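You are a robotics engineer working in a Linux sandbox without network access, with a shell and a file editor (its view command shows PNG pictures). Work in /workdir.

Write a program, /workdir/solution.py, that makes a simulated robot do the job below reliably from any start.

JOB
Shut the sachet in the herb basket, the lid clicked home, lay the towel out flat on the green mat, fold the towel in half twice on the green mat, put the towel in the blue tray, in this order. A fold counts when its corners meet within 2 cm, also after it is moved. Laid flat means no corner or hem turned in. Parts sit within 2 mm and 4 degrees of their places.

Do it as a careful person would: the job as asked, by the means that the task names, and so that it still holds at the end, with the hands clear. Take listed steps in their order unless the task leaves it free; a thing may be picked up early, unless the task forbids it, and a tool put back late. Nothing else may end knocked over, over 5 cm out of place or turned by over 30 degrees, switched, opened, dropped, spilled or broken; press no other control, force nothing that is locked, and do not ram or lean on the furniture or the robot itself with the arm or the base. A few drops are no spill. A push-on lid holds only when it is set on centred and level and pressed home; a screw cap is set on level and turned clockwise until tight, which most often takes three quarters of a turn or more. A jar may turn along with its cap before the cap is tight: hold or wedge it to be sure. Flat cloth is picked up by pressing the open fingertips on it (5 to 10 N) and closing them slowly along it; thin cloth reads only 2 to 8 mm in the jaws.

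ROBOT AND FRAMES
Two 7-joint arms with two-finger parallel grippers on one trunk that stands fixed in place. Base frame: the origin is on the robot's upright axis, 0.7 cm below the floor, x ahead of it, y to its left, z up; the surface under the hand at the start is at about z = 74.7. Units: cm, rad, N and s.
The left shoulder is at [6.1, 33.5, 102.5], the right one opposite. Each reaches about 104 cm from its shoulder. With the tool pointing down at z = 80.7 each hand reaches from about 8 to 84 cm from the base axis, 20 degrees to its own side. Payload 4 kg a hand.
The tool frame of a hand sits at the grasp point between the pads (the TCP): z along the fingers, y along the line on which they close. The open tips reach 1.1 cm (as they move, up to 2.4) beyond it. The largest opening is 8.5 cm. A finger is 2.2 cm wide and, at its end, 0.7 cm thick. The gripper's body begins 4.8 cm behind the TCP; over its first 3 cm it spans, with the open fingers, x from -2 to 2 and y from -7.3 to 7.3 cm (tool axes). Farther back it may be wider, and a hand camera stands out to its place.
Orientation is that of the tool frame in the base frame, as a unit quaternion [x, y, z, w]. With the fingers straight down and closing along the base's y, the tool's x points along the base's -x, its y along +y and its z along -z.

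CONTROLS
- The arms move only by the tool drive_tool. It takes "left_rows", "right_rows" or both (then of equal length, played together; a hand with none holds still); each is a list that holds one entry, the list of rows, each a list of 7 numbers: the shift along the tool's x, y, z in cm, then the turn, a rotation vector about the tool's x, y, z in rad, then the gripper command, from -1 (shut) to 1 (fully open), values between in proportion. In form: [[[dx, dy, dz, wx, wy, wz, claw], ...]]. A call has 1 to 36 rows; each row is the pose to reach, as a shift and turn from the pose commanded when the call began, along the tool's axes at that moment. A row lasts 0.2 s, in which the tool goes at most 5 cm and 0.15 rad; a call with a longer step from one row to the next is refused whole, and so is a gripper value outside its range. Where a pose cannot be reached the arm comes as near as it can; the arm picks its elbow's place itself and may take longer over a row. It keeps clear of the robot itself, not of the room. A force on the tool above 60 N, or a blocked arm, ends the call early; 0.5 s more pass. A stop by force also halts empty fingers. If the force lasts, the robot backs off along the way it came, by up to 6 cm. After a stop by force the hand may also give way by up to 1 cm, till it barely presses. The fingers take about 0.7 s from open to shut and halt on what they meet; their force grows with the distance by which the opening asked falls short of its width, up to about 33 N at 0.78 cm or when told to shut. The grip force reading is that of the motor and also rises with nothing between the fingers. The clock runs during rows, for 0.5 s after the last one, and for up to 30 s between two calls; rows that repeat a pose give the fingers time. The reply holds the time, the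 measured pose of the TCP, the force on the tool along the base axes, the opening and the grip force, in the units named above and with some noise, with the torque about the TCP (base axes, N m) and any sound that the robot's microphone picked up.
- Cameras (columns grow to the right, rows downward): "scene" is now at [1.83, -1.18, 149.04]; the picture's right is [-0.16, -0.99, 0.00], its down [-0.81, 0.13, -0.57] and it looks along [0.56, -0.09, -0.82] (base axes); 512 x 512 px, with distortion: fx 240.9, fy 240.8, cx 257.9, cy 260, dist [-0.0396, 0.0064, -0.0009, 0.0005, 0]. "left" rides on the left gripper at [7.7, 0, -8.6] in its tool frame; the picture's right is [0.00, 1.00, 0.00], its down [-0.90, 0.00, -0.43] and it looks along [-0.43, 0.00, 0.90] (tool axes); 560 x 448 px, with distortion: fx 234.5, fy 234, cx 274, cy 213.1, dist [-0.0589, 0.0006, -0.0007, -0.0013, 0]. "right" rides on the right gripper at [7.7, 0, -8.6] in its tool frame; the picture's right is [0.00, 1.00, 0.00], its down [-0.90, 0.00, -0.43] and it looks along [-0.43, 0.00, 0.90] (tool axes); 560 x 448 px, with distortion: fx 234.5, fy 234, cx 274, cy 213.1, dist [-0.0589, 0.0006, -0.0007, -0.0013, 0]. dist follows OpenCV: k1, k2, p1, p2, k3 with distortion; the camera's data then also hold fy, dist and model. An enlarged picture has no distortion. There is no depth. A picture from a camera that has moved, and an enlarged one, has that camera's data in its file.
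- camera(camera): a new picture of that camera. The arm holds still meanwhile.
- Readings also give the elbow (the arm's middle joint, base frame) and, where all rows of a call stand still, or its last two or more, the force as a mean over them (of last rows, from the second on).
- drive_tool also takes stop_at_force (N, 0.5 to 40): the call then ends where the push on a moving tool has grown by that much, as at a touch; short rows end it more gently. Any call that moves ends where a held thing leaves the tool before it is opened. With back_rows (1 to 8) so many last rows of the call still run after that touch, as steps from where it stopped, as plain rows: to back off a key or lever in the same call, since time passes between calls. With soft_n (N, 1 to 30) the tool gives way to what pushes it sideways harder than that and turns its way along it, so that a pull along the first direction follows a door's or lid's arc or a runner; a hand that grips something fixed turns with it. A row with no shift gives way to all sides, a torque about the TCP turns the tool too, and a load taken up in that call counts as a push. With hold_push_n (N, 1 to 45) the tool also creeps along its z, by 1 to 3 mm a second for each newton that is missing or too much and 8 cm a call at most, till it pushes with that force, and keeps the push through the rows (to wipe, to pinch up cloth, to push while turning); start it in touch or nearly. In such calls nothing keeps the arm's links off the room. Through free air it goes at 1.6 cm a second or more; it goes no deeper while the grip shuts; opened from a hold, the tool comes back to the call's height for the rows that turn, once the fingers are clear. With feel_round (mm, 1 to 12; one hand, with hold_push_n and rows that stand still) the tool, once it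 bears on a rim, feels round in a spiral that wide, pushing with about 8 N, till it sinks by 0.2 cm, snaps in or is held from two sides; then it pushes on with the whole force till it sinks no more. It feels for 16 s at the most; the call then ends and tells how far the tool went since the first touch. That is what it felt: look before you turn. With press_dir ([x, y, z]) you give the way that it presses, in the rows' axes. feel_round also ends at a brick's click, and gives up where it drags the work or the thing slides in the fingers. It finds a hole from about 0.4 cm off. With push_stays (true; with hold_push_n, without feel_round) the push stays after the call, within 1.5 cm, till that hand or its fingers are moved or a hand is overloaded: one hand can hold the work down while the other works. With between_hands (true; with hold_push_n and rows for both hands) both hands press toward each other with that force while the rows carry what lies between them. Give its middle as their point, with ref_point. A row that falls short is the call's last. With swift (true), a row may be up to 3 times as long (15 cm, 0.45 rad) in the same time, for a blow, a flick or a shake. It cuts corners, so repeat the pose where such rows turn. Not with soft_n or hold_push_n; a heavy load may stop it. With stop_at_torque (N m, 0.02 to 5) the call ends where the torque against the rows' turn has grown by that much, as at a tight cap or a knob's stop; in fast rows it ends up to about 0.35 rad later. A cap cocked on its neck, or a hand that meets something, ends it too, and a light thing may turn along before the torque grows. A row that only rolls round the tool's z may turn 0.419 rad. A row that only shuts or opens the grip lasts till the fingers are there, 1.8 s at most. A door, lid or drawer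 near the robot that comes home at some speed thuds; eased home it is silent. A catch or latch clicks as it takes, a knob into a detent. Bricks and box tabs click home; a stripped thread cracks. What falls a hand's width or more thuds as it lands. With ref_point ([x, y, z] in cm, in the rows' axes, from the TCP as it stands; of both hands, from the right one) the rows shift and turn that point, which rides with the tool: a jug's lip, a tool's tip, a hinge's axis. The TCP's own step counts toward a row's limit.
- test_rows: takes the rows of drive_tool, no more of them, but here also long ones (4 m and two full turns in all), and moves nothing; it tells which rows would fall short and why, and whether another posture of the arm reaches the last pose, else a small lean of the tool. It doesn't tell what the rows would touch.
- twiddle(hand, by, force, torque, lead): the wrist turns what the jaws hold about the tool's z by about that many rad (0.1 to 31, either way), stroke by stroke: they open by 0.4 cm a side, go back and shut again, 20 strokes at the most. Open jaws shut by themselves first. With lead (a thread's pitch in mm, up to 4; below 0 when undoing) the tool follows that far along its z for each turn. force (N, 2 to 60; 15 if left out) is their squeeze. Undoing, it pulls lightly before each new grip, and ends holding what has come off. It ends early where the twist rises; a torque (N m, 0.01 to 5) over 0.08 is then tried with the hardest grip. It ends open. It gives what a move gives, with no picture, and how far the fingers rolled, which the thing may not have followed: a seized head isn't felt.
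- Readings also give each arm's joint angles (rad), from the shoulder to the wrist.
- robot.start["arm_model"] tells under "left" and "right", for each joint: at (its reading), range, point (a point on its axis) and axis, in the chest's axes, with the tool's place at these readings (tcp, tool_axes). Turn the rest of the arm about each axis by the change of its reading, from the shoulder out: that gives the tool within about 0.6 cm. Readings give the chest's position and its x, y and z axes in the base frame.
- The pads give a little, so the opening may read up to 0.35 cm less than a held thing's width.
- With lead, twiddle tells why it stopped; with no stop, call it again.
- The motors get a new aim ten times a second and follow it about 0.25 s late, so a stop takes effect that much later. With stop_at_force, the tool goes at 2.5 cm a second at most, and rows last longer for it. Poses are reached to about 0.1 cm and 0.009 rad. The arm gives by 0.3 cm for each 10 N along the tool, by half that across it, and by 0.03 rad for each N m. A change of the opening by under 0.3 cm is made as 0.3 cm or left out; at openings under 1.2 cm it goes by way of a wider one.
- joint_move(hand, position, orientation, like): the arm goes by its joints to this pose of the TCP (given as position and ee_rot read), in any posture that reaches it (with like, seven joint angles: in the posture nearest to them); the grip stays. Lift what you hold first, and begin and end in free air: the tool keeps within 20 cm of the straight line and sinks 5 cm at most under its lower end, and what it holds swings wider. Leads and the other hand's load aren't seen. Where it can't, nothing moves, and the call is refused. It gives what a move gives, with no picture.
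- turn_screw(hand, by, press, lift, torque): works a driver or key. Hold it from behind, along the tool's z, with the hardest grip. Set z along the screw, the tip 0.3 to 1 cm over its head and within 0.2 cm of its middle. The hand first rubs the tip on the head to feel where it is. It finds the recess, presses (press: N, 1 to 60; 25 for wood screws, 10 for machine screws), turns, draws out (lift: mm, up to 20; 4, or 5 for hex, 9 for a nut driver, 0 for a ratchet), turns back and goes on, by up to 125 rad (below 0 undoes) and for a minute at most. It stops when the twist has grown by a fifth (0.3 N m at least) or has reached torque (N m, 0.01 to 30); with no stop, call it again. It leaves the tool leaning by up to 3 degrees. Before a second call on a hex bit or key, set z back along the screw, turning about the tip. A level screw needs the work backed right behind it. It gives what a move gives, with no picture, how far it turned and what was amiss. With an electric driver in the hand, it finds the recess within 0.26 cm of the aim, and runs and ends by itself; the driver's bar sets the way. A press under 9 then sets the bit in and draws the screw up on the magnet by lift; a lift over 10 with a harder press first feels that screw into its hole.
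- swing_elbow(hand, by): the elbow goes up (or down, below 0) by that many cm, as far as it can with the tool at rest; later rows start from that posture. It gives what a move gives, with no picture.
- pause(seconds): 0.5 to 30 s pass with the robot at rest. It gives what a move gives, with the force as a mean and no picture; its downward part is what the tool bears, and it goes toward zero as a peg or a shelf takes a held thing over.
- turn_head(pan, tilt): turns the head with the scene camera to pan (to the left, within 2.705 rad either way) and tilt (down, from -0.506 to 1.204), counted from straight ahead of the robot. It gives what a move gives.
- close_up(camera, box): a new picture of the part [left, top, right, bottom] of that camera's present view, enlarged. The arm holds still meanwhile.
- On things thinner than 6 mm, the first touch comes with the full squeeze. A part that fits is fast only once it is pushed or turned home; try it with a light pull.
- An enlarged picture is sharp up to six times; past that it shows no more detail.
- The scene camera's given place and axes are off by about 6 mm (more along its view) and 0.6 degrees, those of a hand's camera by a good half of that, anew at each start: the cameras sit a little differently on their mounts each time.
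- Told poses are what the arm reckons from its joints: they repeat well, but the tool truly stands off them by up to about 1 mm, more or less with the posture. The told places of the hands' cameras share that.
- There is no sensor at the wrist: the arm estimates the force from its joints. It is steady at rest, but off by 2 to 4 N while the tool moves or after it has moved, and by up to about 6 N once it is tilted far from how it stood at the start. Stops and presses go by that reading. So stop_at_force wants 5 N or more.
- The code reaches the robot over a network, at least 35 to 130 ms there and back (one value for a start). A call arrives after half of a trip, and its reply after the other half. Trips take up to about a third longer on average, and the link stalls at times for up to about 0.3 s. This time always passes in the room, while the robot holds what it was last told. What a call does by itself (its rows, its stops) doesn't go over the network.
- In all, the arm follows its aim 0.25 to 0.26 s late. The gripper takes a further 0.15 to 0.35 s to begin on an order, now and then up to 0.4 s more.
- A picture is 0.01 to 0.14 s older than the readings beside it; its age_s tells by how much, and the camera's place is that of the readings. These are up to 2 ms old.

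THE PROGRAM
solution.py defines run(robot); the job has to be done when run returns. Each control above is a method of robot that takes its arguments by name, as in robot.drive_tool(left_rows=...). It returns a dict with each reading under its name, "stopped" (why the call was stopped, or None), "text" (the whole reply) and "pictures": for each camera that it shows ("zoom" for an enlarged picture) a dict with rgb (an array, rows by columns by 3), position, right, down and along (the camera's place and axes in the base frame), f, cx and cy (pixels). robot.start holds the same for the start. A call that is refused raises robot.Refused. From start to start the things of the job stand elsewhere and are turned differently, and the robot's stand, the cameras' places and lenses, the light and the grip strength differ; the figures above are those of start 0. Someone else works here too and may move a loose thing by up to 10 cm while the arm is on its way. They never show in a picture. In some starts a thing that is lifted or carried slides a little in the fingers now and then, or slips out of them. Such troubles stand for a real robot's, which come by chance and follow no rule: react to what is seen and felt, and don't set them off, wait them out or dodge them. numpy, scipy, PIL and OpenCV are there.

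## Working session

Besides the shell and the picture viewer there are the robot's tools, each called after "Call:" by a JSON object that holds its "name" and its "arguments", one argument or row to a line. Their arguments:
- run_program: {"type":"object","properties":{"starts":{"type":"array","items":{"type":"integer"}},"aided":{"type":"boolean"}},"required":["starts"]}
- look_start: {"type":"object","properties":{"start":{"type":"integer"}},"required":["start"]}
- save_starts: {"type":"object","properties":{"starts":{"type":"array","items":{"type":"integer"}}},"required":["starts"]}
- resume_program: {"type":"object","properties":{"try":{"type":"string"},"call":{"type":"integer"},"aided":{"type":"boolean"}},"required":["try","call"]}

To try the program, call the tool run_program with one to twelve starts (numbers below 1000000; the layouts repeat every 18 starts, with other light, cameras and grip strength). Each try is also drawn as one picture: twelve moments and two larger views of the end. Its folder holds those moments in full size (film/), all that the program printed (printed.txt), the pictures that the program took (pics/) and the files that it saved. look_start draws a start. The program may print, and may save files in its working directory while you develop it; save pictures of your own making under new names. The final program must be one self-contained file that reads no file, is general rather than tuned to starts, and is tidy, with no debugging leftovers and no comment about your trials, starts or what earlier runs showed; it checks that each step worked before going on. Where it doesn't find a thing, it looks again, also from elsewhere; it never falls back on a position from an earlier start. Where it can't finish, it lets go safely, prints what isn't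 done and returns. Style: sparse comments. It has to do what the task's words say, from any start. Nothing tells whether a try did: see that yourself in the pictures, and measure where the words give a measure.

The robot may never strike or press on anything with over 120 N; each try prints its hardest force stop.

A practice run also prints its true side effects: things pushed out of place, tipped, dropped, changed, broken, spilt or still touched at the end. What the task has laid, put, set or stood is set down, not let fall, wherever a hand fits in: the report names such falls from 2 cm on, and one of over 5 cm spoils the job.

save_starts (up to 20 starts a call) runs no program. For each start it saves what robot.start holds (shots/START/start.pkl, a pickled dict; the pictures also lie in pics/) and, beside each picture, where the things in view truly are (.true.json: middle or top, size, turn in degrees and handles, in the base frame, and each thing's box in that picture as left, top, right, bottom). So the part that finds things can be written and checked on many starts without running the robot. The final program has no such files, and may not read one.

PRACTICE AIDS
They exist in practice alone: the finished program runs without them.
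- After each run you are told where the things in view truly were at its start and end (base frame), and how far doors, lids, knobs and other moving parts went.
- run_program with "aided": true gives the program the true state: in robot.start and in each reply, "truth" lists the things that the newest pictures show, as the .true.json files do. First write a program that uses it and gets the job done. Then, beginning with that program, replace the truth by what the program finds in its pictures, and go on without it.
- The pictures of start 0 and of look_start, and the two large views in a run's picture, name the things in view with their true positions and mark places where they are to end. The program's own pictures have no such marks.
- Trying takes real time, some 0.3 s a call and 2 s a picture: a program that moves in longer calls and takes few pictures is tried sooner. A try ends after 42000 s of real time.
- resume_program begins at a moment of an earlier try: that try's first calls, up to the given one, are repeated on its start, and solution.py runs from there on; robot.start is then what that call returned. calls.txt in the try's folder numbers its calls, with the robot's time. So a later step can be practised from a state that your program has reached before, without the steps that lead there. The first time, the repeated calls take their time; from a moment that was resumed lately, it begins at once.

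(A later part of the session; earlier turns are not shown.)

View /workdir/pics/m_scene0.png

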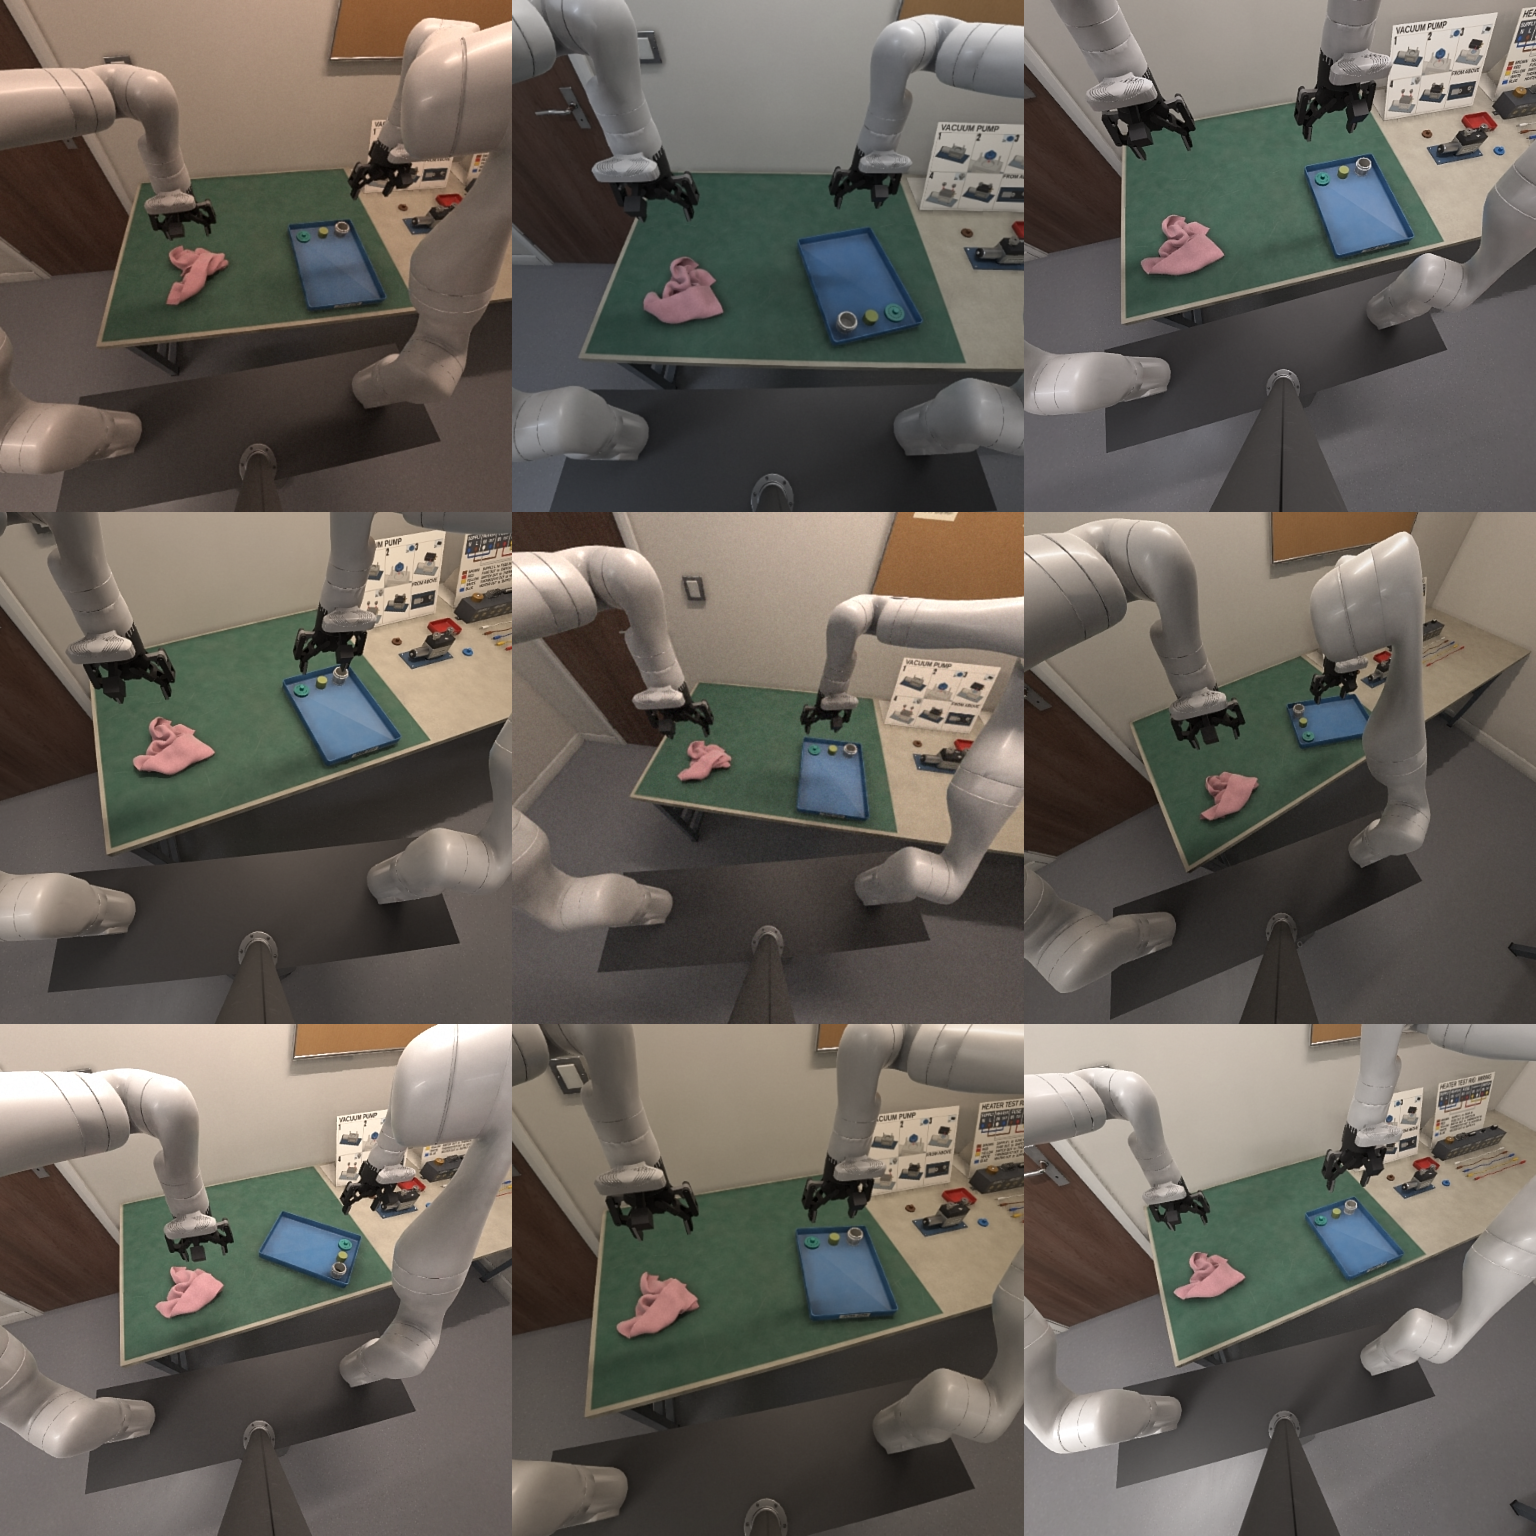

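View /workdir/pics/m_scene1.png

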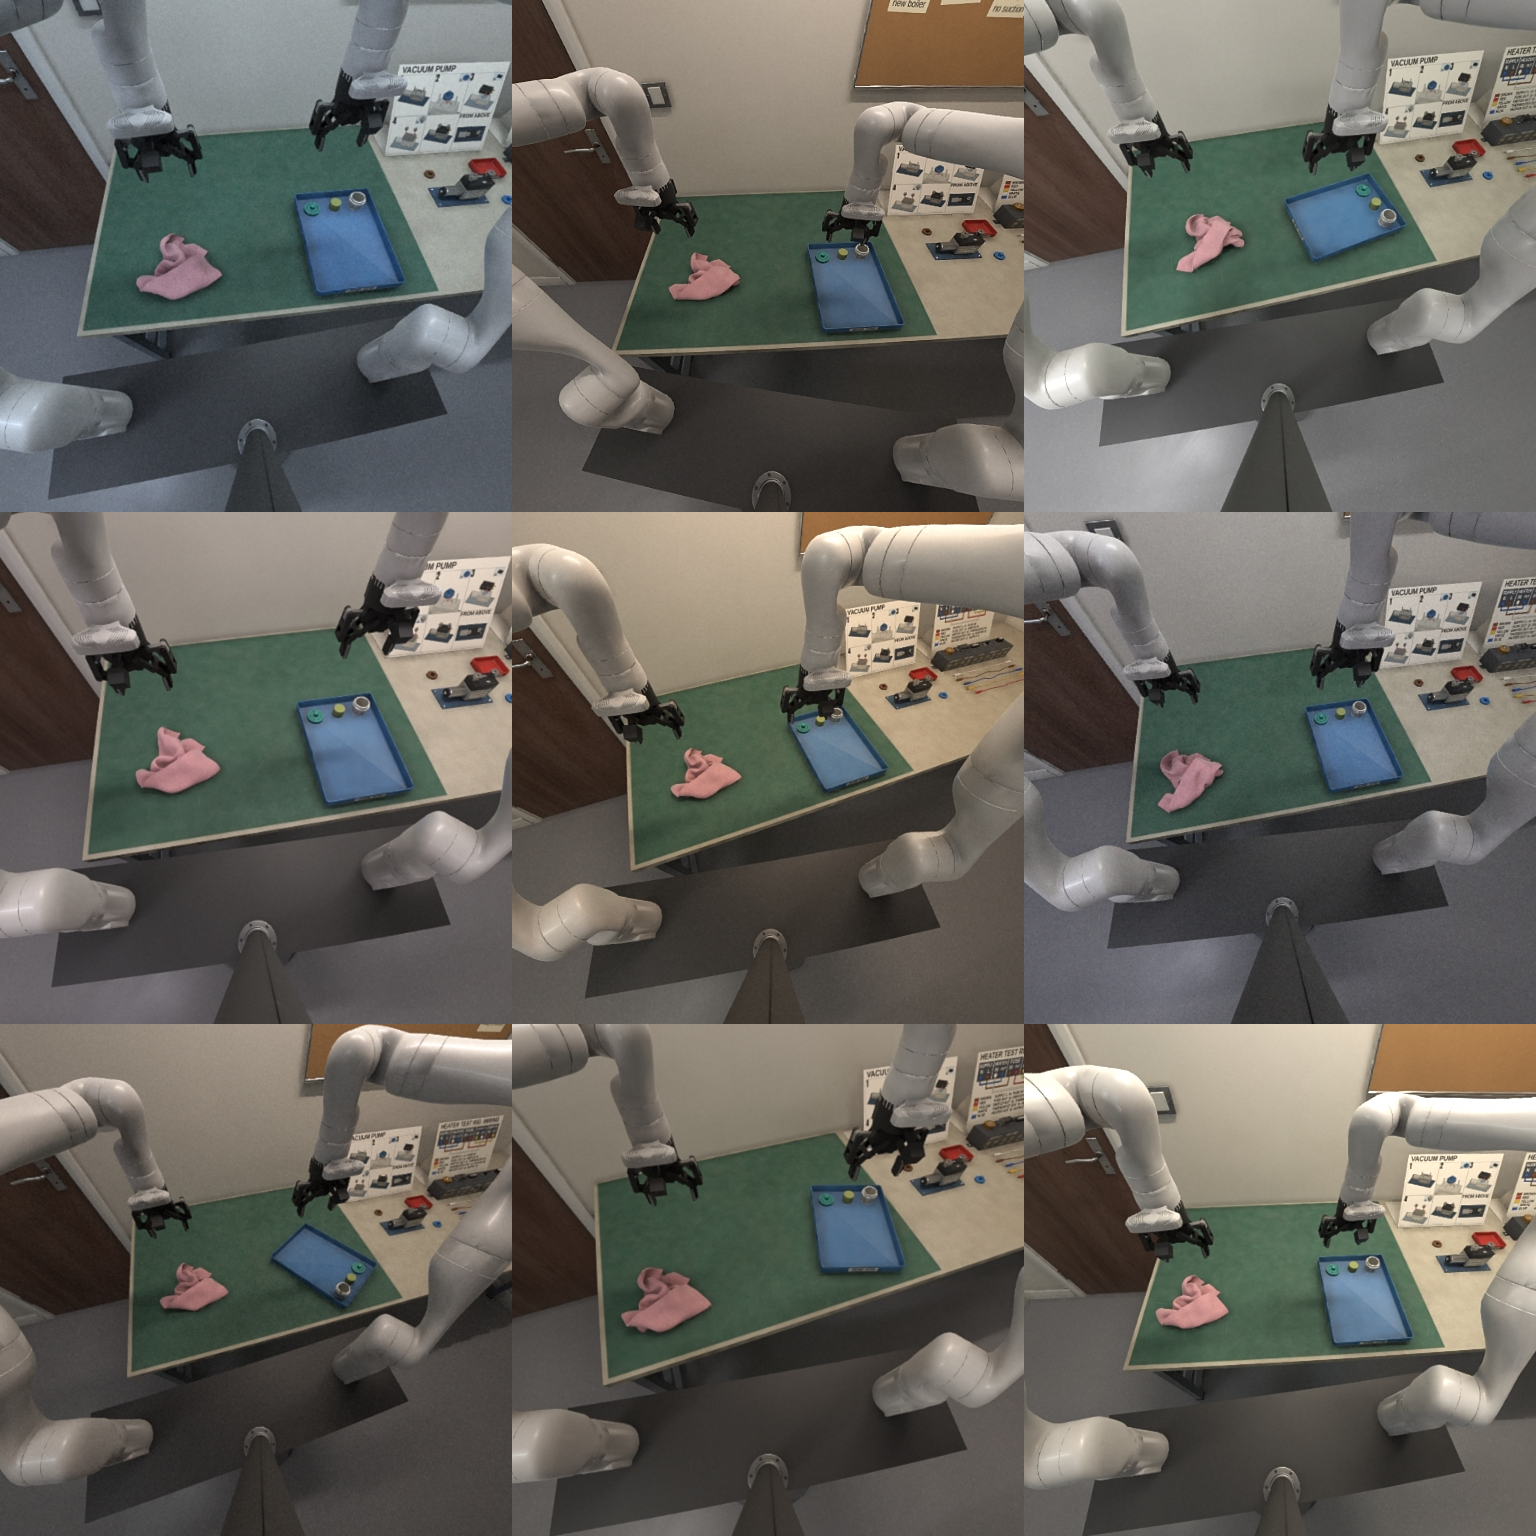

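View /workdir/pics/m_left0.png

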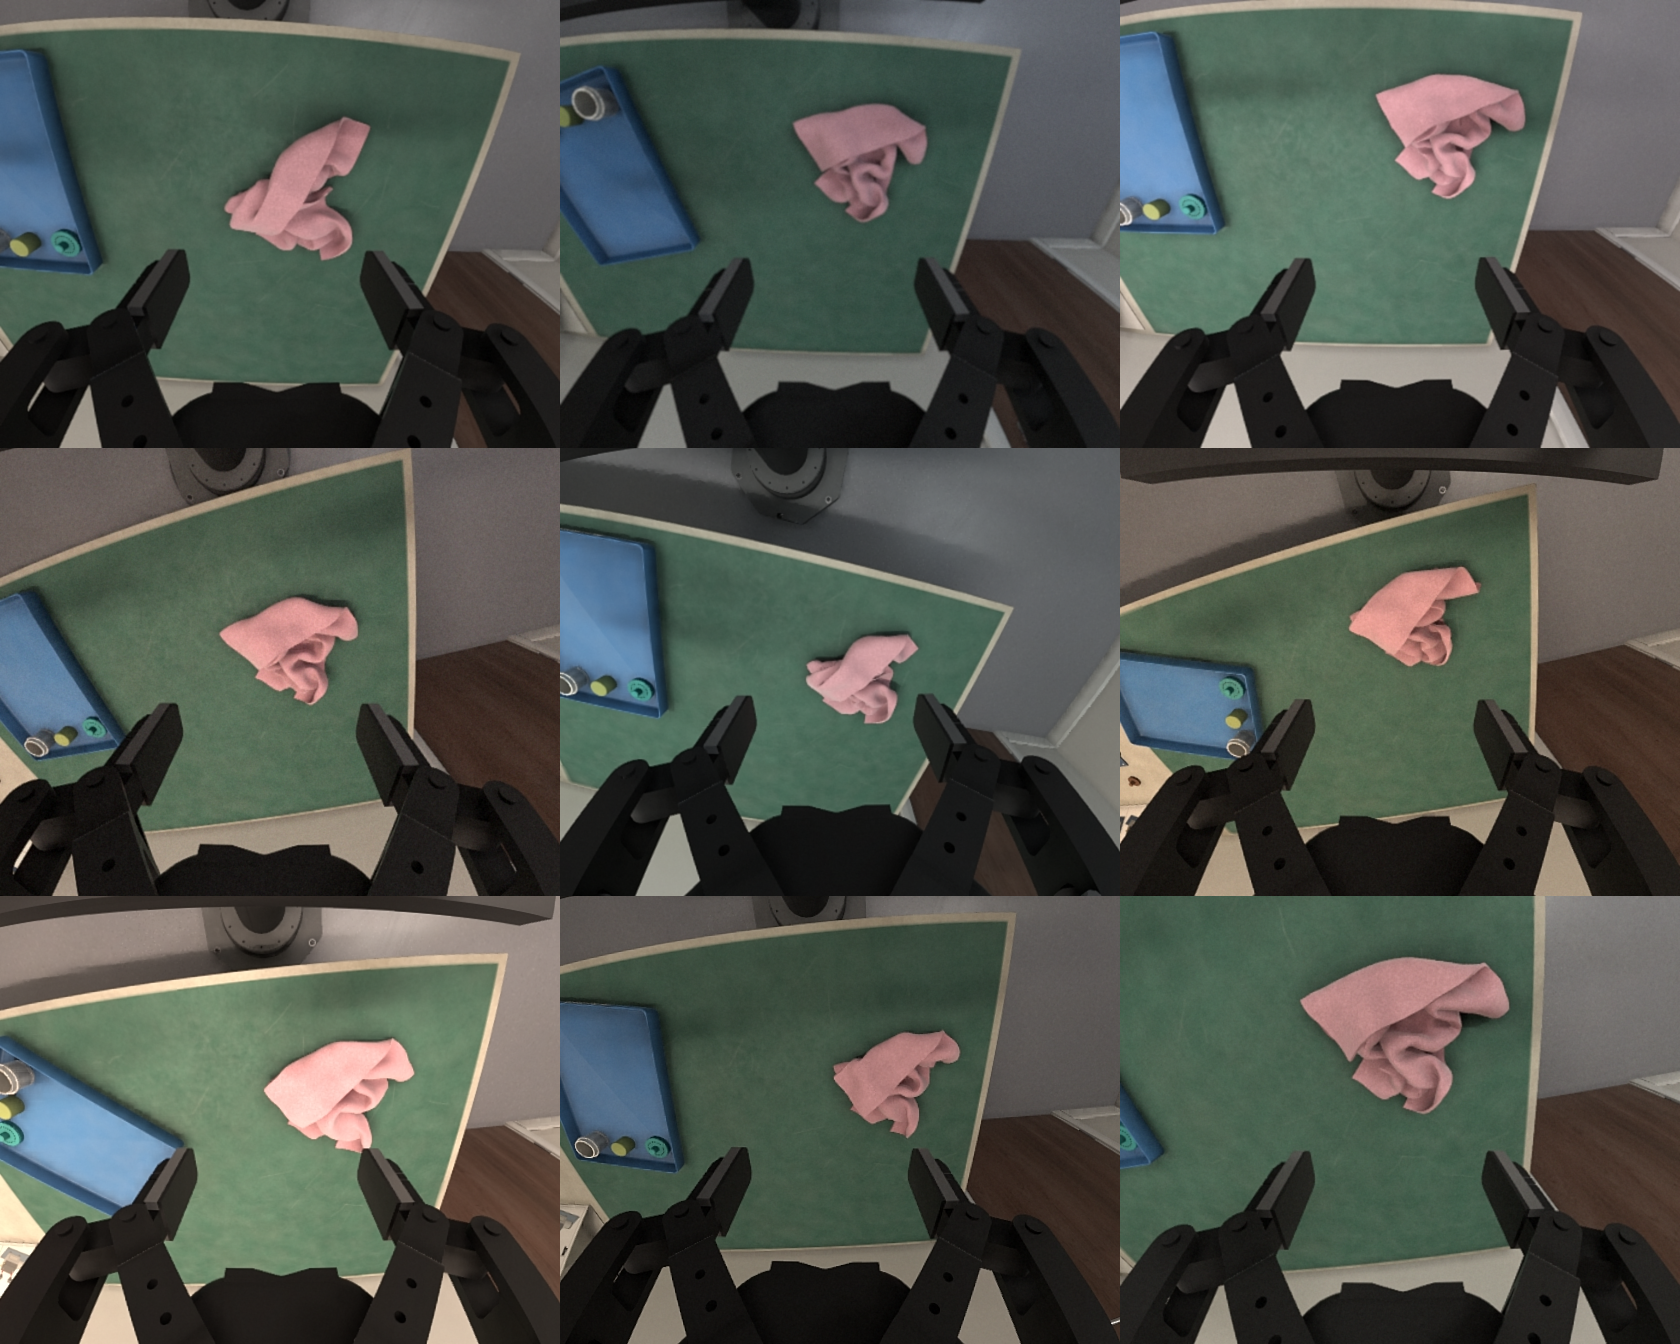

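```bash
mkdir -p /workdir/dev; cd /workdir; cat > dev/base0.py <<'E'
import time
import numpy as np
import cv2
from scipy.spatial.transform import Rotation as Rot, Slerp

DOWN = np.diag([-1.0, 1.0, -1.0])
def Rz(a): return Rot.from_rotvec([0, 0, a]).as_matrix()
def Ry(a): return Rot.from_rotvec([0, a, 0]).as_matrix()
def Rx(a): return Rot.from_rotvec([a, 0, 0]).as_matrix()
def down(yaw=0.0, pitch=0.0): return Rz(yaw) @ Ry(pitch) @ DOWN
def claw(w): return float(np.clip(w / 8.5 * 2 - 1, -1, 1))

class Bot:
    def __init__(s, robot):
        s.r = robot
        s.last = robot.start
        s.w = {h: (8.5 if robot.start[h + '_opening'] > 8 else (0 if robot.start[h+'_gripper_force']>3 else robot.start[h + '_opening'])) for h in ('left', 'right')}
        s.n = 0
    def p(s, h): return np.array(s.last[h + '_position'], float)
    def R(s, h): return Rot.from_quat(s.last[h + '_ee_rot']).as_matrix()
    def f(s, h): return np.array(s.last[h + '_wrist_force'], float)
    def log(s, tag=''):
        l = s.last
        print(f"#{s.n} t={l['time']:.1f} {tag}", *[f"| {h[0].upper()} {l[h+'_position']} F{l[h+'_wrist_force']} o={l[h+'_opening']} g={l[h+'_gripper_force']}" for h in ('left','right')], l['stopped'] or '', l.get('sound',''))
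    def call(s, name, **k):
        s.n += 1
        out = getattr(s.r, name)(**k)
        if 'left_position' in out: s.last = out
        return out
    def rows(s, h, poses):
        p0, R0 = s.p(h), s.R(h)
        return [[*(R0.T @ (p - p0)), *Rot.from_matrix(R0.T @ R).as_rotvec(), claw(w)] for p, R, w in poses]
    def play(s, paths, **k):
        n = len(next(iter(paths.values())))
        for i in range(0, n, 36):
            a = {h + '_rows': [[[float(v) for v in r] for r in s.rows(h, P[i:i + 36])]] for h, P in paths.items()}
            out = s.call('drive_tool', **a, **k)
            for h, P in paths.items(): s.w[h] = P[i:i + 36][-1][2]
            s.log()
            if out['stopped']: break
        return out
    def go(s, step=4.0, turn=0.13, hold=0, opts={}, **way):
        way = {h: (v if isinstance(v, list) else [v]) for h, v in way.items()}
        cur = {h: (s.p(h), s.R(h), s.w[h]) for h in way}
        paths = {h: [] for h in way}
        for i in range(len(next(iter(way.values())))):
            nxt = {}
            n = 1
            for h in way:
                t = tuple(way[h][i]) + (None,) * 3
                nxt[h] = tuple(c if v is None else (np.array(v, float) if j<2 else v) for j, (c, v) in enumerate(zip(cur[h], t)))
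                n = max(n, np.linalg.norm(nxt[h][0] - cur[h][0]) / step, Rot.from_matrix(cur[h][1].T @ nxt[h][1]).magnitude() / turn, t[3] or 0)
            n = int(np.ceil(n))
            for h in way:
                rv = Rot.from_matrix(cur[h][1].T @ nxt[h][1]).as_rotvec()
                for j in range(1, n + 1):
                    u = j / n
                    paths[h].append((cur[h][0] + u * (nxt[h][0] - cur[h][0]), cur[h][1] @ Rot.from_rotvec(rv * u).as_matrix(), cur[h][2] + u * (nxt[h][2] - cur[h][2])))
            cur = nxt
        for h in way: paths[h] += [paths[h][-1]] * hold
        return s.play(paths, **opts)
    def pic(s, cam):
        out = s.call('camera', camera=cam)
        s.truth = {t['name']: t for t in out.get('truth', [])}
        return out['pictures'][cam]
    def zoom(s, cam, box):
        out = s.call('close_up', camera=cam, box=[int(v) for v in box])
        return out['pictures']['zoom']

def project(pic, P):
    P = np.atleast_2d(np.array(P, float)) - pic['position']
    z = P @ pic['along']
    x, y = P @ pic['right'] / z, P @ pic['down'] / z
    if pic.get('dist') is not None:
        k1, k2, p1, p2, k3 = pic['dist']
        r2 = x * x + y * y
        g = 1 + r2 * (k1 + r2 * (k2 + r2 * k3))
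        x, y = x * g + 2 * p1 * x * y + p2 * (r2 + 2 * x * x), y * g + p1 * (r2 + 2 * y * y) + 2 * p2 * x * y
    return np.stack([pic['cx'] + pic['f'] * x, pic['cy'] + pic.get('fy', pic['f']) * y], -1)
E
cat > dev/e1.py <<'E'
def run(robot):
    b = Bot(robot)
    t0=time.time()
    T = {t['name']: t for t in robot.start['truth']}
    sa = np.array(T['herb sachet']['centre']); tw=np.array(T['towel']['centre'])
    out=b.go(right=(sa + [-3, 0, 10], down(0, -0.35)), left=(tw+[6,0,14], down(0,0.2)))
    print(out['text'], out.keys(), list(out['pictures']))
    pic = b.pic('right')
    for n in ('herb sachet', 'basket lid', 'herb basket'):
        u, v = project(pic, T[n]['centre'])[0]
        z = b.zoom('right', [u - 50, v - 50, u + 50, v + 50])
        print({k: (v if k != 'rgb' else v.shape) for k, v in z.items()})
    pic = b.pic('left')
    u, v = project(pic, tw)[0]
    z=b.zoom('left', [u - 160, max(v - 130,0), u + 160, v + 130])
    print({k: (v if k != 'rgb' else v.shape) for k, v in z.items()})
    out=b.go(right=(sa + [7, 0, 9], down(0, 0)))
    pic = b.pic('right')
    for n in ('herb sachet', 'basket lid', 'herb basket'):
        u, v = project(pic, T[n]['centre'])[0]
        z = b.zoom('right', [u - 60, v - 60, u + 60, v + 60])
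    pic=b.pic('scene')
    u, v = project(pic, tw)[0]
    z=b.zoom('scene', [u - 50, v - 50, u + 50, v + 50])
    print(b.last['text'])
    print(time.time()-t0)
E
cat dev/base0.py dev/e1.py > solution.py
```

```text
(no output)
```

Call:
{"name": "run_program", "arguments": {
  "starts": [0],
  "aided": true
}}

```text
start 0: the program ran to its end; ended at 4 s after 14 calls; force stops 0; side effects: none; picture: runs/002_start0/film.png
truly, at the start (base frame, cm): herb sachet middle [60.9, -36.9, 76.7], turned -93.0 degrees; basket lid middle [61.1, -29.1, 76.5], turned -93.0 degrees; towel middle [52.4, 12.3, 77.1], its own corners [[62.6, 17.8, 77.7], [58.8, 6.2, 75.0], [58.5, 8.2, 75.6], [40.7, 23.3, 75.0]], 26% lying open; green mat top [67.2, -9.9, 74.7], turned -93.0 degrees; return tray top [48.0, -36.0, 75.1], turned -93.0 degrees; blue tray middle [48.0, -36.0, 76.5], turned -93.0 degrees; herb basket middle [60.8, -44.3, 77.3], turned -93.0 degrees
truly, at the end (base frame, cm): herb sachet middle [60.9, -36.9, 76.7], turned -93.0 degrees; basket lid middle [61.1, -29.1, 76.5], turned -93.0 degrees; towel middle [52.4, 12.3, 77.1], its own corners [[62.6, 17.8, 77.7], [58.8, 6.2, 75.0], [58.5, 8.2, 75.6], [40.7, 23.3, 75.0]], 26% lying open; green mat top [67.2, -9.9, 74.7], turned -93.0 degrees; return tray top [48.0, -36.0, 75.1], turned -93.0 degrees; herb basket middle [60.8, -44.3, 77.3], turned -93.0 degrees; blue tray middle [48.0, -36.0, 76.5], turned -93.0 degrees; torn diaphragm middle [71.1, -78.1, 75.7], turned -93.0 degrees
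0.963] dict_keys(['stopped', 'text', 'time', 'left_position', 'left_ee_rot', 'left_wrist_force', 'left_torque', 'left_opening', 'left_gripper_force', 'left_joint angles', 'left_elbow', 'right_position', 'right_ee_rot', 'right_wrist_force', 'right_torque', 'right_opening', 'right_gripper_force', 'right_joint angles', 'right_elbow', "left joints allow a turn about the tool's z of", "right joints allow a turn about the tool's z of", 'chest position', 'chest axes', 'head pan, tilt', 'truth', 'pictures']) []
{'position': array([ 47.64, -36.99,  92.1 ]), 'right': array([-0.0011,  1.    , -0.0021]), 'down': array([0.7036, 0.0023, 0.7106]), 'along': array([ 7.106e-01, -7.000e-04, -7.036e-01]), 'f': 1035.3, 'cx': 275.1, 'cy': 308.1, 'age_s': 0.021, 'rgb': (445, 560, 3)}
{'position': array([ 47.63, -36.99,  92.1 ]), 'right': array([-0.0011,  1.    , -0.002 ]), 'down': array([0.7034, 0.0022, 0.7108]), 'along': array([ 7.108e-01, -6.000e-04, -7.034e-01]), 'f': 1014.6, 'cx': -114.2, 'cy': 303.5, 'age_s': 0.038, 'rgb': (445, 560, 3)}
{'position': array([ 47.63, -36.99,  92.1 ]), 'right': array([-0.0011,  1.    , -0.0019]), 'down': array([0.7031, 0.0022, 0.7111]), 'along': array([ 7.111e-01, -5.000e-04, -7.031e-01]), 'f': 1018.2, 'cx': 660.2, 'cy': 289.8, 'age_s': 0.044, 'rgb': (445, 560, 3)}
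{'position': array([ 52.68,  12.29, 101.1 ]), 'right': array([ 0.0035,  1.    , -0.0015]), 'down': array([ 0.9707, -0.003 ,  0.2403]), 'along': array([ 0.2403, -0.0023, -0.9707]), 'f': 373.9, 'cx': 278.5, 'cy': 330.7, 'age_s': 0.036, 'rgb': (445, 560, 3)}
#8 t=4.2  | L [58.39, 12.34, 91.09] F[-0.2, 0.9, 1.3] o=8.51 g=0.1 | R [67.92, -36.81, 85.89] F[-1.3, 0.6, 0.1] o=8.51 g=0.1  
time: 4.2
left_position: [58.39, 12.34, 91.09]
left_ee_rot: [0.001, 0.995, -0.001, -0.1]
left_wrist_force: [-0.2, 0.9, 1.3]
left_torque: [-0.19, 0.0, -0.11]
left_opening: 8.51
left_gripper_force: 0.1
left_joint angles: [0.143, 0.909, -0.483, 0.976, 0.281, 1.506, 2.611]
left_elbow: [38.81, 28.9, 128.48]
right_position: [67.92, -36.81, 85.89]
right_ee_rot: [0.0, 1.0, 0.0, 0.004]
right_wrist_force: [-1.3, 0.6, 0.1]
right_torque: [-0.11, -0.12, -0.03]
right_opening: 8.51
right_gripper_force: 0.1
right_joint angles: [0.3, 1.007, 0.881, 1.093, -0.738, 1.332, -2.658]
right_elbow: [40.5, -23.19, 124.51]
right joints allow a turn about the tool's z of: [0.524, -6.283]
chest position: [0.0, -0.0, 102.48]
chest axes: [[1.0, 0.0, 0.0], [0.0, 1.0, 0.0], [0.0, 0.0, 1.0]]
head pan, tilt: [-0.157, 0.963]
7.823571443557739
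```

```bash
cd /workdir; ls
```

```text
dev
pics
runs
shots
solution.py
start0
```

```bash
cd /workdir; ls -R runs/002_start0; cat runs/002_start0/calls.txt | cut -c1-200; head -30 runs/002_start0/printed.txt | cut -c1-300
cat > dev/mont.py <<'E'
import sys
from PIL import Image, ImageDraw
def mont(files, out, cols=3, scale=1.0):
    ims=[Image.open(f).convert('RGB') for f in files]
    w=max(i.width for i in ims); h=max(i.height for i in ims)
    rows=(len(ims)+cols-1)//cols
    W,H=int(w*scale),int(h*scale)
    M=Image.new('RGB',(W*cols,H*rows))
    for k,(i,f) in enumerate(zip(ims,files)):
        i=i.resize((int(i.width*scale),int(i.height*scale)),Image.LANCZOS)
        p=f.split('/')
        ImageDraw.Draw(i).text((3,3),(p[1][:14]+' ' if len(p)>2 else '')+p[-1][:-4],fill=(255,255,0))
        M.paste(i,((k%cols)*W,(k//cols)*H))
    M.save(out)
if __name__=='__main__':
    mont(sys.argv[3:], '/workdir/pics/m.png', int(sys.argv[1]), float(sys.argv[2]))
E
python3 dev/mont.py 3 1 runs/002_start0/pics/*zoom*.png
```

```text
runs/002_start0:
calls.txt
film
film.png
pics
printed.txt
solution.py

runs/002_start0/film:
00_0s.png
01_0s.png
02_0s.png
03_4s.png
04_4s.png
05_4s.png
06_4s.png
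07_4s.png
08_4s.png
09_4s.png
10_4s.png
11_4s.png

runs/002_start0/pics:
000_left.json
000_left.png
000_right.json
000_right.png
000_scene.json
000_scene.png
002_right.json
002_right.png
003_zoom.json
003_zoom.png
004_zoom.json
004_zoom.png
005_zoom.json
005_zoom.png
006_left.json
006_left.png
007_zoom.json
007_zoom.png
009_right.json
009_right.png
010_zoom.json
010_zoom.png
011_zoom.json
011_zoom.png
012_zoom.json
012_zoom.png
013_scene.json
013_scene.png
014_zoom.json
014_zoom.png
1 1.8 s drive_tool
2 1.8 s camera
3 1.9 s close_up
4 1.9 s close_up
5 1.9 s close_up
6 2.0 s camera
7 2.0 s close_up
8 4.2 s drive_tool
9 4.2 s camera
10 4.3 s close_up
11 4.3 s close_up
12 4.4 s close_up
13 4.4 s camera
14 4.5 s close_up
#1 t=1.8  | L [58.42, 12.33, 91.06] F[0.1, -0.8, 1.2] o=8.51 g=0.0 | R [57.86, -36.98, 86.62] F[-1.1, -0.5, -0.1] o=8.51 g=0.0  
time: 1.8
left_position: [58.42, 12.33, 91.06]
left_ee_rot: [0.003, 0.995, -0.001, -0.102]
left_wrist_force: [0.1, -0.8, 1.2]
left_torque: [0.09, -0.12, -0.13]
left_opening: 8.51
left_gripper_force: 0.0
left_joint angles: [0.143, 0.913, -0.483, 0.969, 0.281, 1.511, 2.615]
left_elbow: [38.9, 28.88, 128.41]
right_position: [57.86, -36.98, 86.62]
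right_ee_rot: [-0.001, 0.985, -0.001, 0.172]
right_wrist_force: [-1.1, -0.5, -0.1]
right_torque: [-0.08, -0.03, 0.24]
right_opening: 8.51
right_gripper_force: 0.0
right_joint angles: [0.468, 0.623, 0.834, 1.922, -0.974, 0.625, -2.183]
right_elbow: [28.6, -22.39, 136.38]
left joints allow a turn about the tool's z of: [0.524, -6.283]
right joints allow a turn about the tool's z of: [1.047, -6.283]
chest position: [0.0, -0.0, 102.48]
chest axes: [[1.0, 0.0, 0.0], [0.0, 1.0, 0.0], [0.0, 0.0, 1.0]]
head pan, tilt: [-0.157, 0.963] dict_keys(['stopped', 'text', 'time', 'left_position', 'left_ee_rot', 'left_wrist_force', 'left_torque', 'left_opening', 'left_gripper_force', 'left_joint angles', 'left_elbow', 'right_position', 'right_ee_rot', 'right_wrist_force', 'right_torque', 'right_opening', 'r
{'position': array([ 47.64, -36.99,  92.1 ]), 'right': array([-0.0011,  1.    , -0.0021]), 'down': array([0.7036, 0.0023, 0.7106]), 'along': array([ 7.106e-01, -7.000e-04, -7.036e-01]), 'f': 1035.3, 'cx': 275.1, 'cy': 308.1, 'age_s': 0.021, 'rgb': (445, 560, 3)}
{'position': array([ 47.63, -36.99,  92.1 ]), 'right': array([-0.0011,  1.    , -0.002 ]), 'down': array([0.7034, 0.0022, 0.7108]), 'along': array([ 7.108e-01, -6.000e-04, -7.034e-01]), 'f': 1014.6, 'cx': -114.2, 'cy': 303.5, 'age_s': 0.038, 'rgb': (445, 560, 3)}
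{'position': array([ 47.63, -36.99,  92.1 ]), 'right': array([-0.0011,  1.    , -0.0019]), 'down': array([0.7031, 0.0022, 0.7111]), 'along': array([ 7.111e-01, -5.000e-04, -7.031e-01]), 'f': 1018.2, 'cx': 660.2, 'cy': 289.8, 'age_s': 0.044, 'rgb': (445, 560, 3)}
{'position': array([ 52.68,  12.29, 101.1 ]), 'right': array([ 0.0035,  1.    , -0.0015]), 'down': array([ 0.9707, -0.003 ,  0.2403]), 'along': array([ 0.2403, -0.0023, -0.9707]), 'f': 373.9, 'cx': 278.5, 'cy': 330.7, 'age_s': 0.036, 'rgb': (445, 560, 3)}
#8 t=4.2  | L [58.39, 12.34, 91.09] F[-0.2, 0.9, 1.3] o=8.51 g=0.1 | R [67.92, -36.81, 85.89] F[-1.3, 0.6, 0.1] o=8.51 g=0.1  
time: 4.2
left_position: [58.39, 12.34, 91.09]
```

View /workdir/pics/m.png

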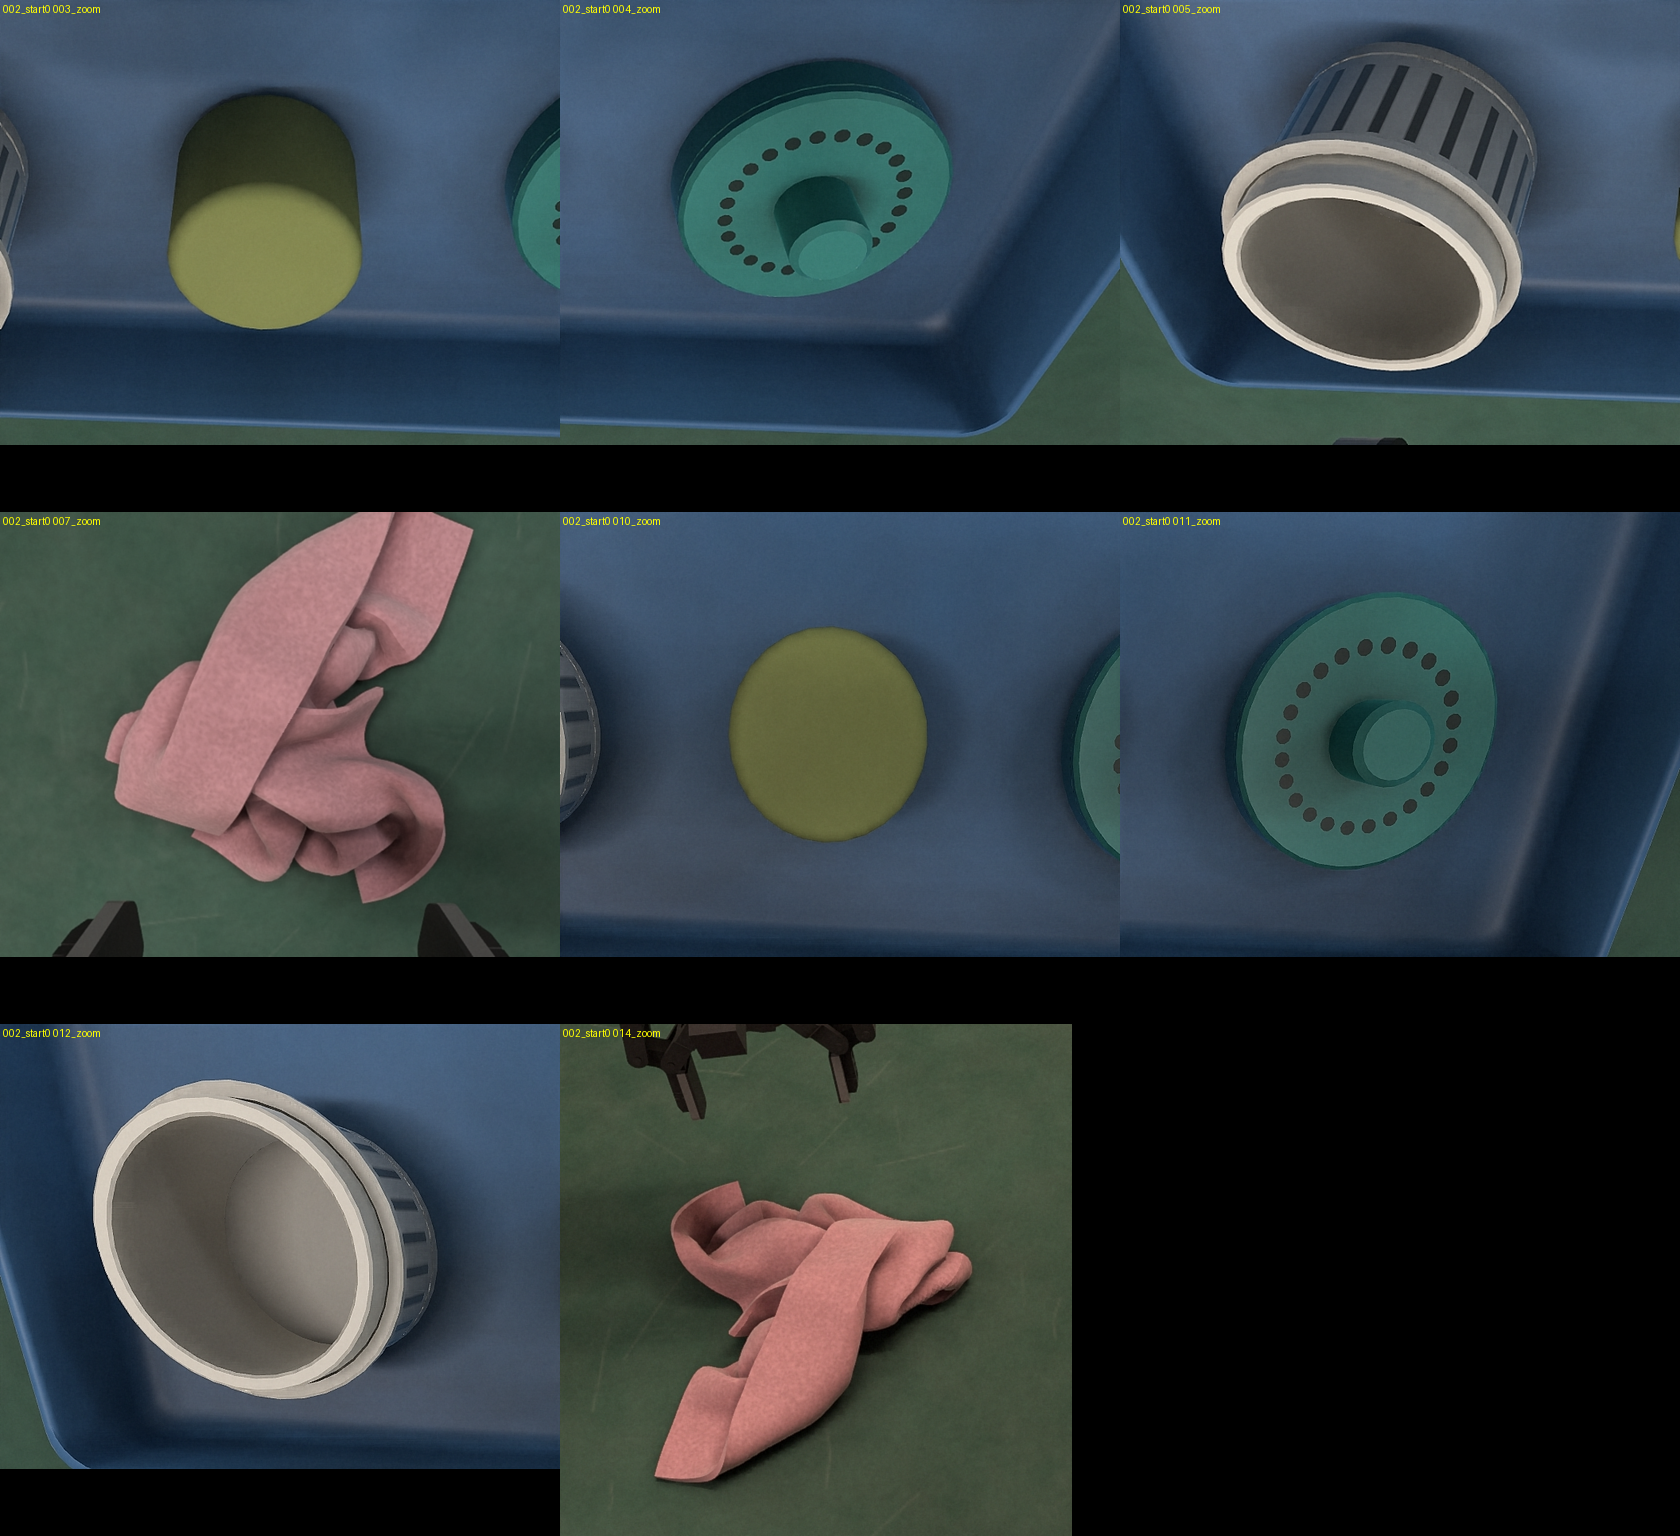

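```bash
cd /workdir; cat >> dev/base0.py <<'E'

def reach(w): return 1.1 + 0.935 * (np.sqrt(5.715 ** 2 - (w / 2 - 0.49) ** 2) - 4.30)
def tow(b, cam='scene'):
    pic=b.pic(cam); t=b.truth.get('towel')
    print('towel', t and (t['own_corners'], t['lies_open'], t['top_z']), round(time.time()-T0))
    return t
T0=time.time()
def pinch(b, pts, z, w=3.5, push=7):
    b.go(**{h: [([*p[:2], z + 9], R, w), ([*p[:2], z + reach(w) + 0.8], R, w, 3)] for h, (p, R) in pts.items()})
    paths = {h: [(b.p(h), b.R(h), w)] * 6 + [(b.p(h), b.R(h), w * (1 - k / 6)) for k in range(1, 7)] + [(b.p(h), b.R(h), 0)] for h in pts}
    return b.play(paths, hold_push_n=push)
E
cat > dev/e2.py <<'E'
def run(robot):
    b = Bot(robot)
    T = {t['name']: t for t in robot.start['truth']}
    z=T['green mat']['top'][2]
    c=np.array(T['towel']['own_corners'][3])
    d=np.array([0.45,-0.9,0])
    out=pinch(b, {'left': (c+d*2.2, down(0.45))}, z)
    print(out['text'])
    tow(b,'left')
    b.go(left=(b.p('left')+[0,0,6],))
    tow(b,'left')
    b.go(left=([48,15,z+30],))
    tow(b)
    b.go(left=([48,15,z+50],))
    tow(b)
    b.call('pause',seconds=2)
    t=tow(b)
    l,tp,r,bt=t['box']
    b.zoom('scene',[l-20,tp-20,r+20,bt+20])
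    tow(b,'left')
E
cat dev/base0.py dev/e2.py > solution.py
```

```text
(no output)
```

Call:
{"name": "run_program", "arguments": {
  "starts": [0],
  "aided": true
}}

```text
start 0: the program crashed; ended at 19 s after 11 calls; force stops 0; side effects: face towel is still touched; picture: runs/003_start0/film.png
truly, at the start (base frame, cm): herb sachet middle [60.9, -36.9, 76.7], turned -93.0 degrees; basket lid middle [61.1, -29.1, 76.5], turned -93.0 degrees; towel middle [52.4, 12.3, 77.1], its own corners [[62.6, 17.8, 77.7], [58.8, 6.2, 75.0], [58.5, 8.2, 75.6], [40.7, 23.3, 75.0]], 26% lying open; green mat top [67.2, -9.9, 74.7], turned -93.0 degrees; return tray top [48.0, -36.0, 75.1], turned -93.0 degrees; blue tray middle [48.0, -36.0, 76.5], turned -93.0 degrees; herb basket middle [60.8, -44.3, 77.3], turned -93.0 degrees
truly, at the end (base frame, cm): herb sachet middle [60.9, -36.9, 76.7], turned -93.0 degrees; basket lid middle [61.1, -29.1, 76.5], turned -93.0 degrees; towel middle [47.5, 14.5, 98.8], its own corners [[50.0, 24.9, 86.8], [45.7, 13.7, 75.0], [50.4, 9.8, 99.7], [47.7, 15.5, 120.8]], 13% lying open; green mat top [67.2, -9.9, 74.7], turned -93.0 degrees; return tray top [48.0, -36.0, 75.1], turned -93.0 degrees; blue tray middle [48.0, -36.0, 76.5], turned -93.0 degrees; herb basket middle [60.8, -44.3, 77.3], turned -93.0 degrees
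#1 t=2.4  | L [41.64, 21.32, 77.76] F[-1.6, -0.8, 2.5] o=3.53 g=0.0 | R [48.64, -39.66, 106.09] F[0.2, 0.9, 0.2] o=8.51 g=0.1  
#2 t=10.7  | L [41.81, 21.25, 77.45] F[-1.1, -0.6, 6.9] o=0.61 g=5.6 | R [48.63, -39.66, 106.09] F[0.1, 0.9, 0.2] o=8.51 g=0.1  
time: 10.7
left_position: [41.81, 21.25, 77.45]
left_ee_rot: [-0.22, 0.976, -0.003, 0.0]
left_wrist_force: [-1.1, -0.6, 6.9]
left_mean force: [-0.93, -0.69, 6.4]
left_torque: [-0.12, -0.02, -0.11]
left_opening: 0.61
left_gripper_force: 5.6
left_joint angles: [0.099, 0.642, -0.291, 2.079, 0.379, 0.468, 2.021]
left_elbow: [31.0, 31.12, 136.3]
right_position: [48.63, -39.66, 106.09]
right_ee_rot: [0.0, 1.0, 0.0, 0.001]
right_wrist_force: [0.1, 0.9, 0.2]
right_mean force: [0.05, 0.95, 0.21]
right_torque: [-0.01, 0.12, 0.06]
right_opening: 8.51
right_gripper_force: 0.1
right_joint angles: [0.599, 0.445, 1.169, 1.487, -0.41, 1.477, -2.571]
right_elbow: [21.91, -23.22, 140.19]
left joints allow a turn about the tool's z of: [1.745, -6.283]
chest position: [-0.01, -0.01, 102.48]
chest axes: [[1.0, 0.0, 0.0001], [0.0, 1.0, 0.0001], [-0.0001, -0.0001, 1.0]]
head pan, tilt: [-0.157, 0.963]
towel ([[62.6, 17.8, 77.7], [58.8, 6.2, 75.0], [58.5, 8.0, 76.2], [41.5, 21.9, 74.8]], 0.26, 81.0) 45
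#4 t=11.9  | L [41.65, 21.35, 83.13] F[-1.1, 1.4, -0.5] o=0.57 g=5.5 | R [48.64, -39.65, 106.08] F[-0.3, 1.2, 0.0] o=8.51 g=0.0  
towel ([[62.6, 17.8, 77.7], [58.8, 6.2, 75.0], [58.5, 8.0, 76.3], [41.4, 21.9, 79.8]], 0.27, 82.0) 51
#6 t=13.7  | L [48.01, 14.92, 104.7] F[0.0, -1.0, -0.3] o=0.57 g=6.0 | R [48.64, -39.65, 106.09] F[-0.4, 1.0, 0.3] o=8.51 g=0.0  
towel ([[62.7, 18.8, 77.6], [58.0, 6.0, 75.0], [49.8, 10.5, 79.7], [47.8, 15.5, 101.3]], 0.23, 103.5) 58
#8 t=15.9  | L [47.97, 14.99, 124.17] F[-0.6, -0.5, -1.1] o=0.57 g=5.9 | R [48.64, -39.66, 106.09] F[-0.4, 0.9, 0.2] o=8.51 g=0.1  
towel ([[52.9, 25.8, 87.2], [44.8, 13.2, 75.0], [51.0, 8.6, 100.0], [47.7, 15.5, 120.8]], 0.13, 122.9) 68
towel ([[50.1, 24.9, 86.8], [45.7, 13.7, 75.0], [50.4, 10.1, 99.6], [47.7, 15.5, 120.8]], 0.13, 122.9) 74
Traceback (most recent call last):
  File "solution.py", line 108, in run
    l,tp,r,bt=t['box']
              ~^^^^^^^
KeyError: 'box'
```

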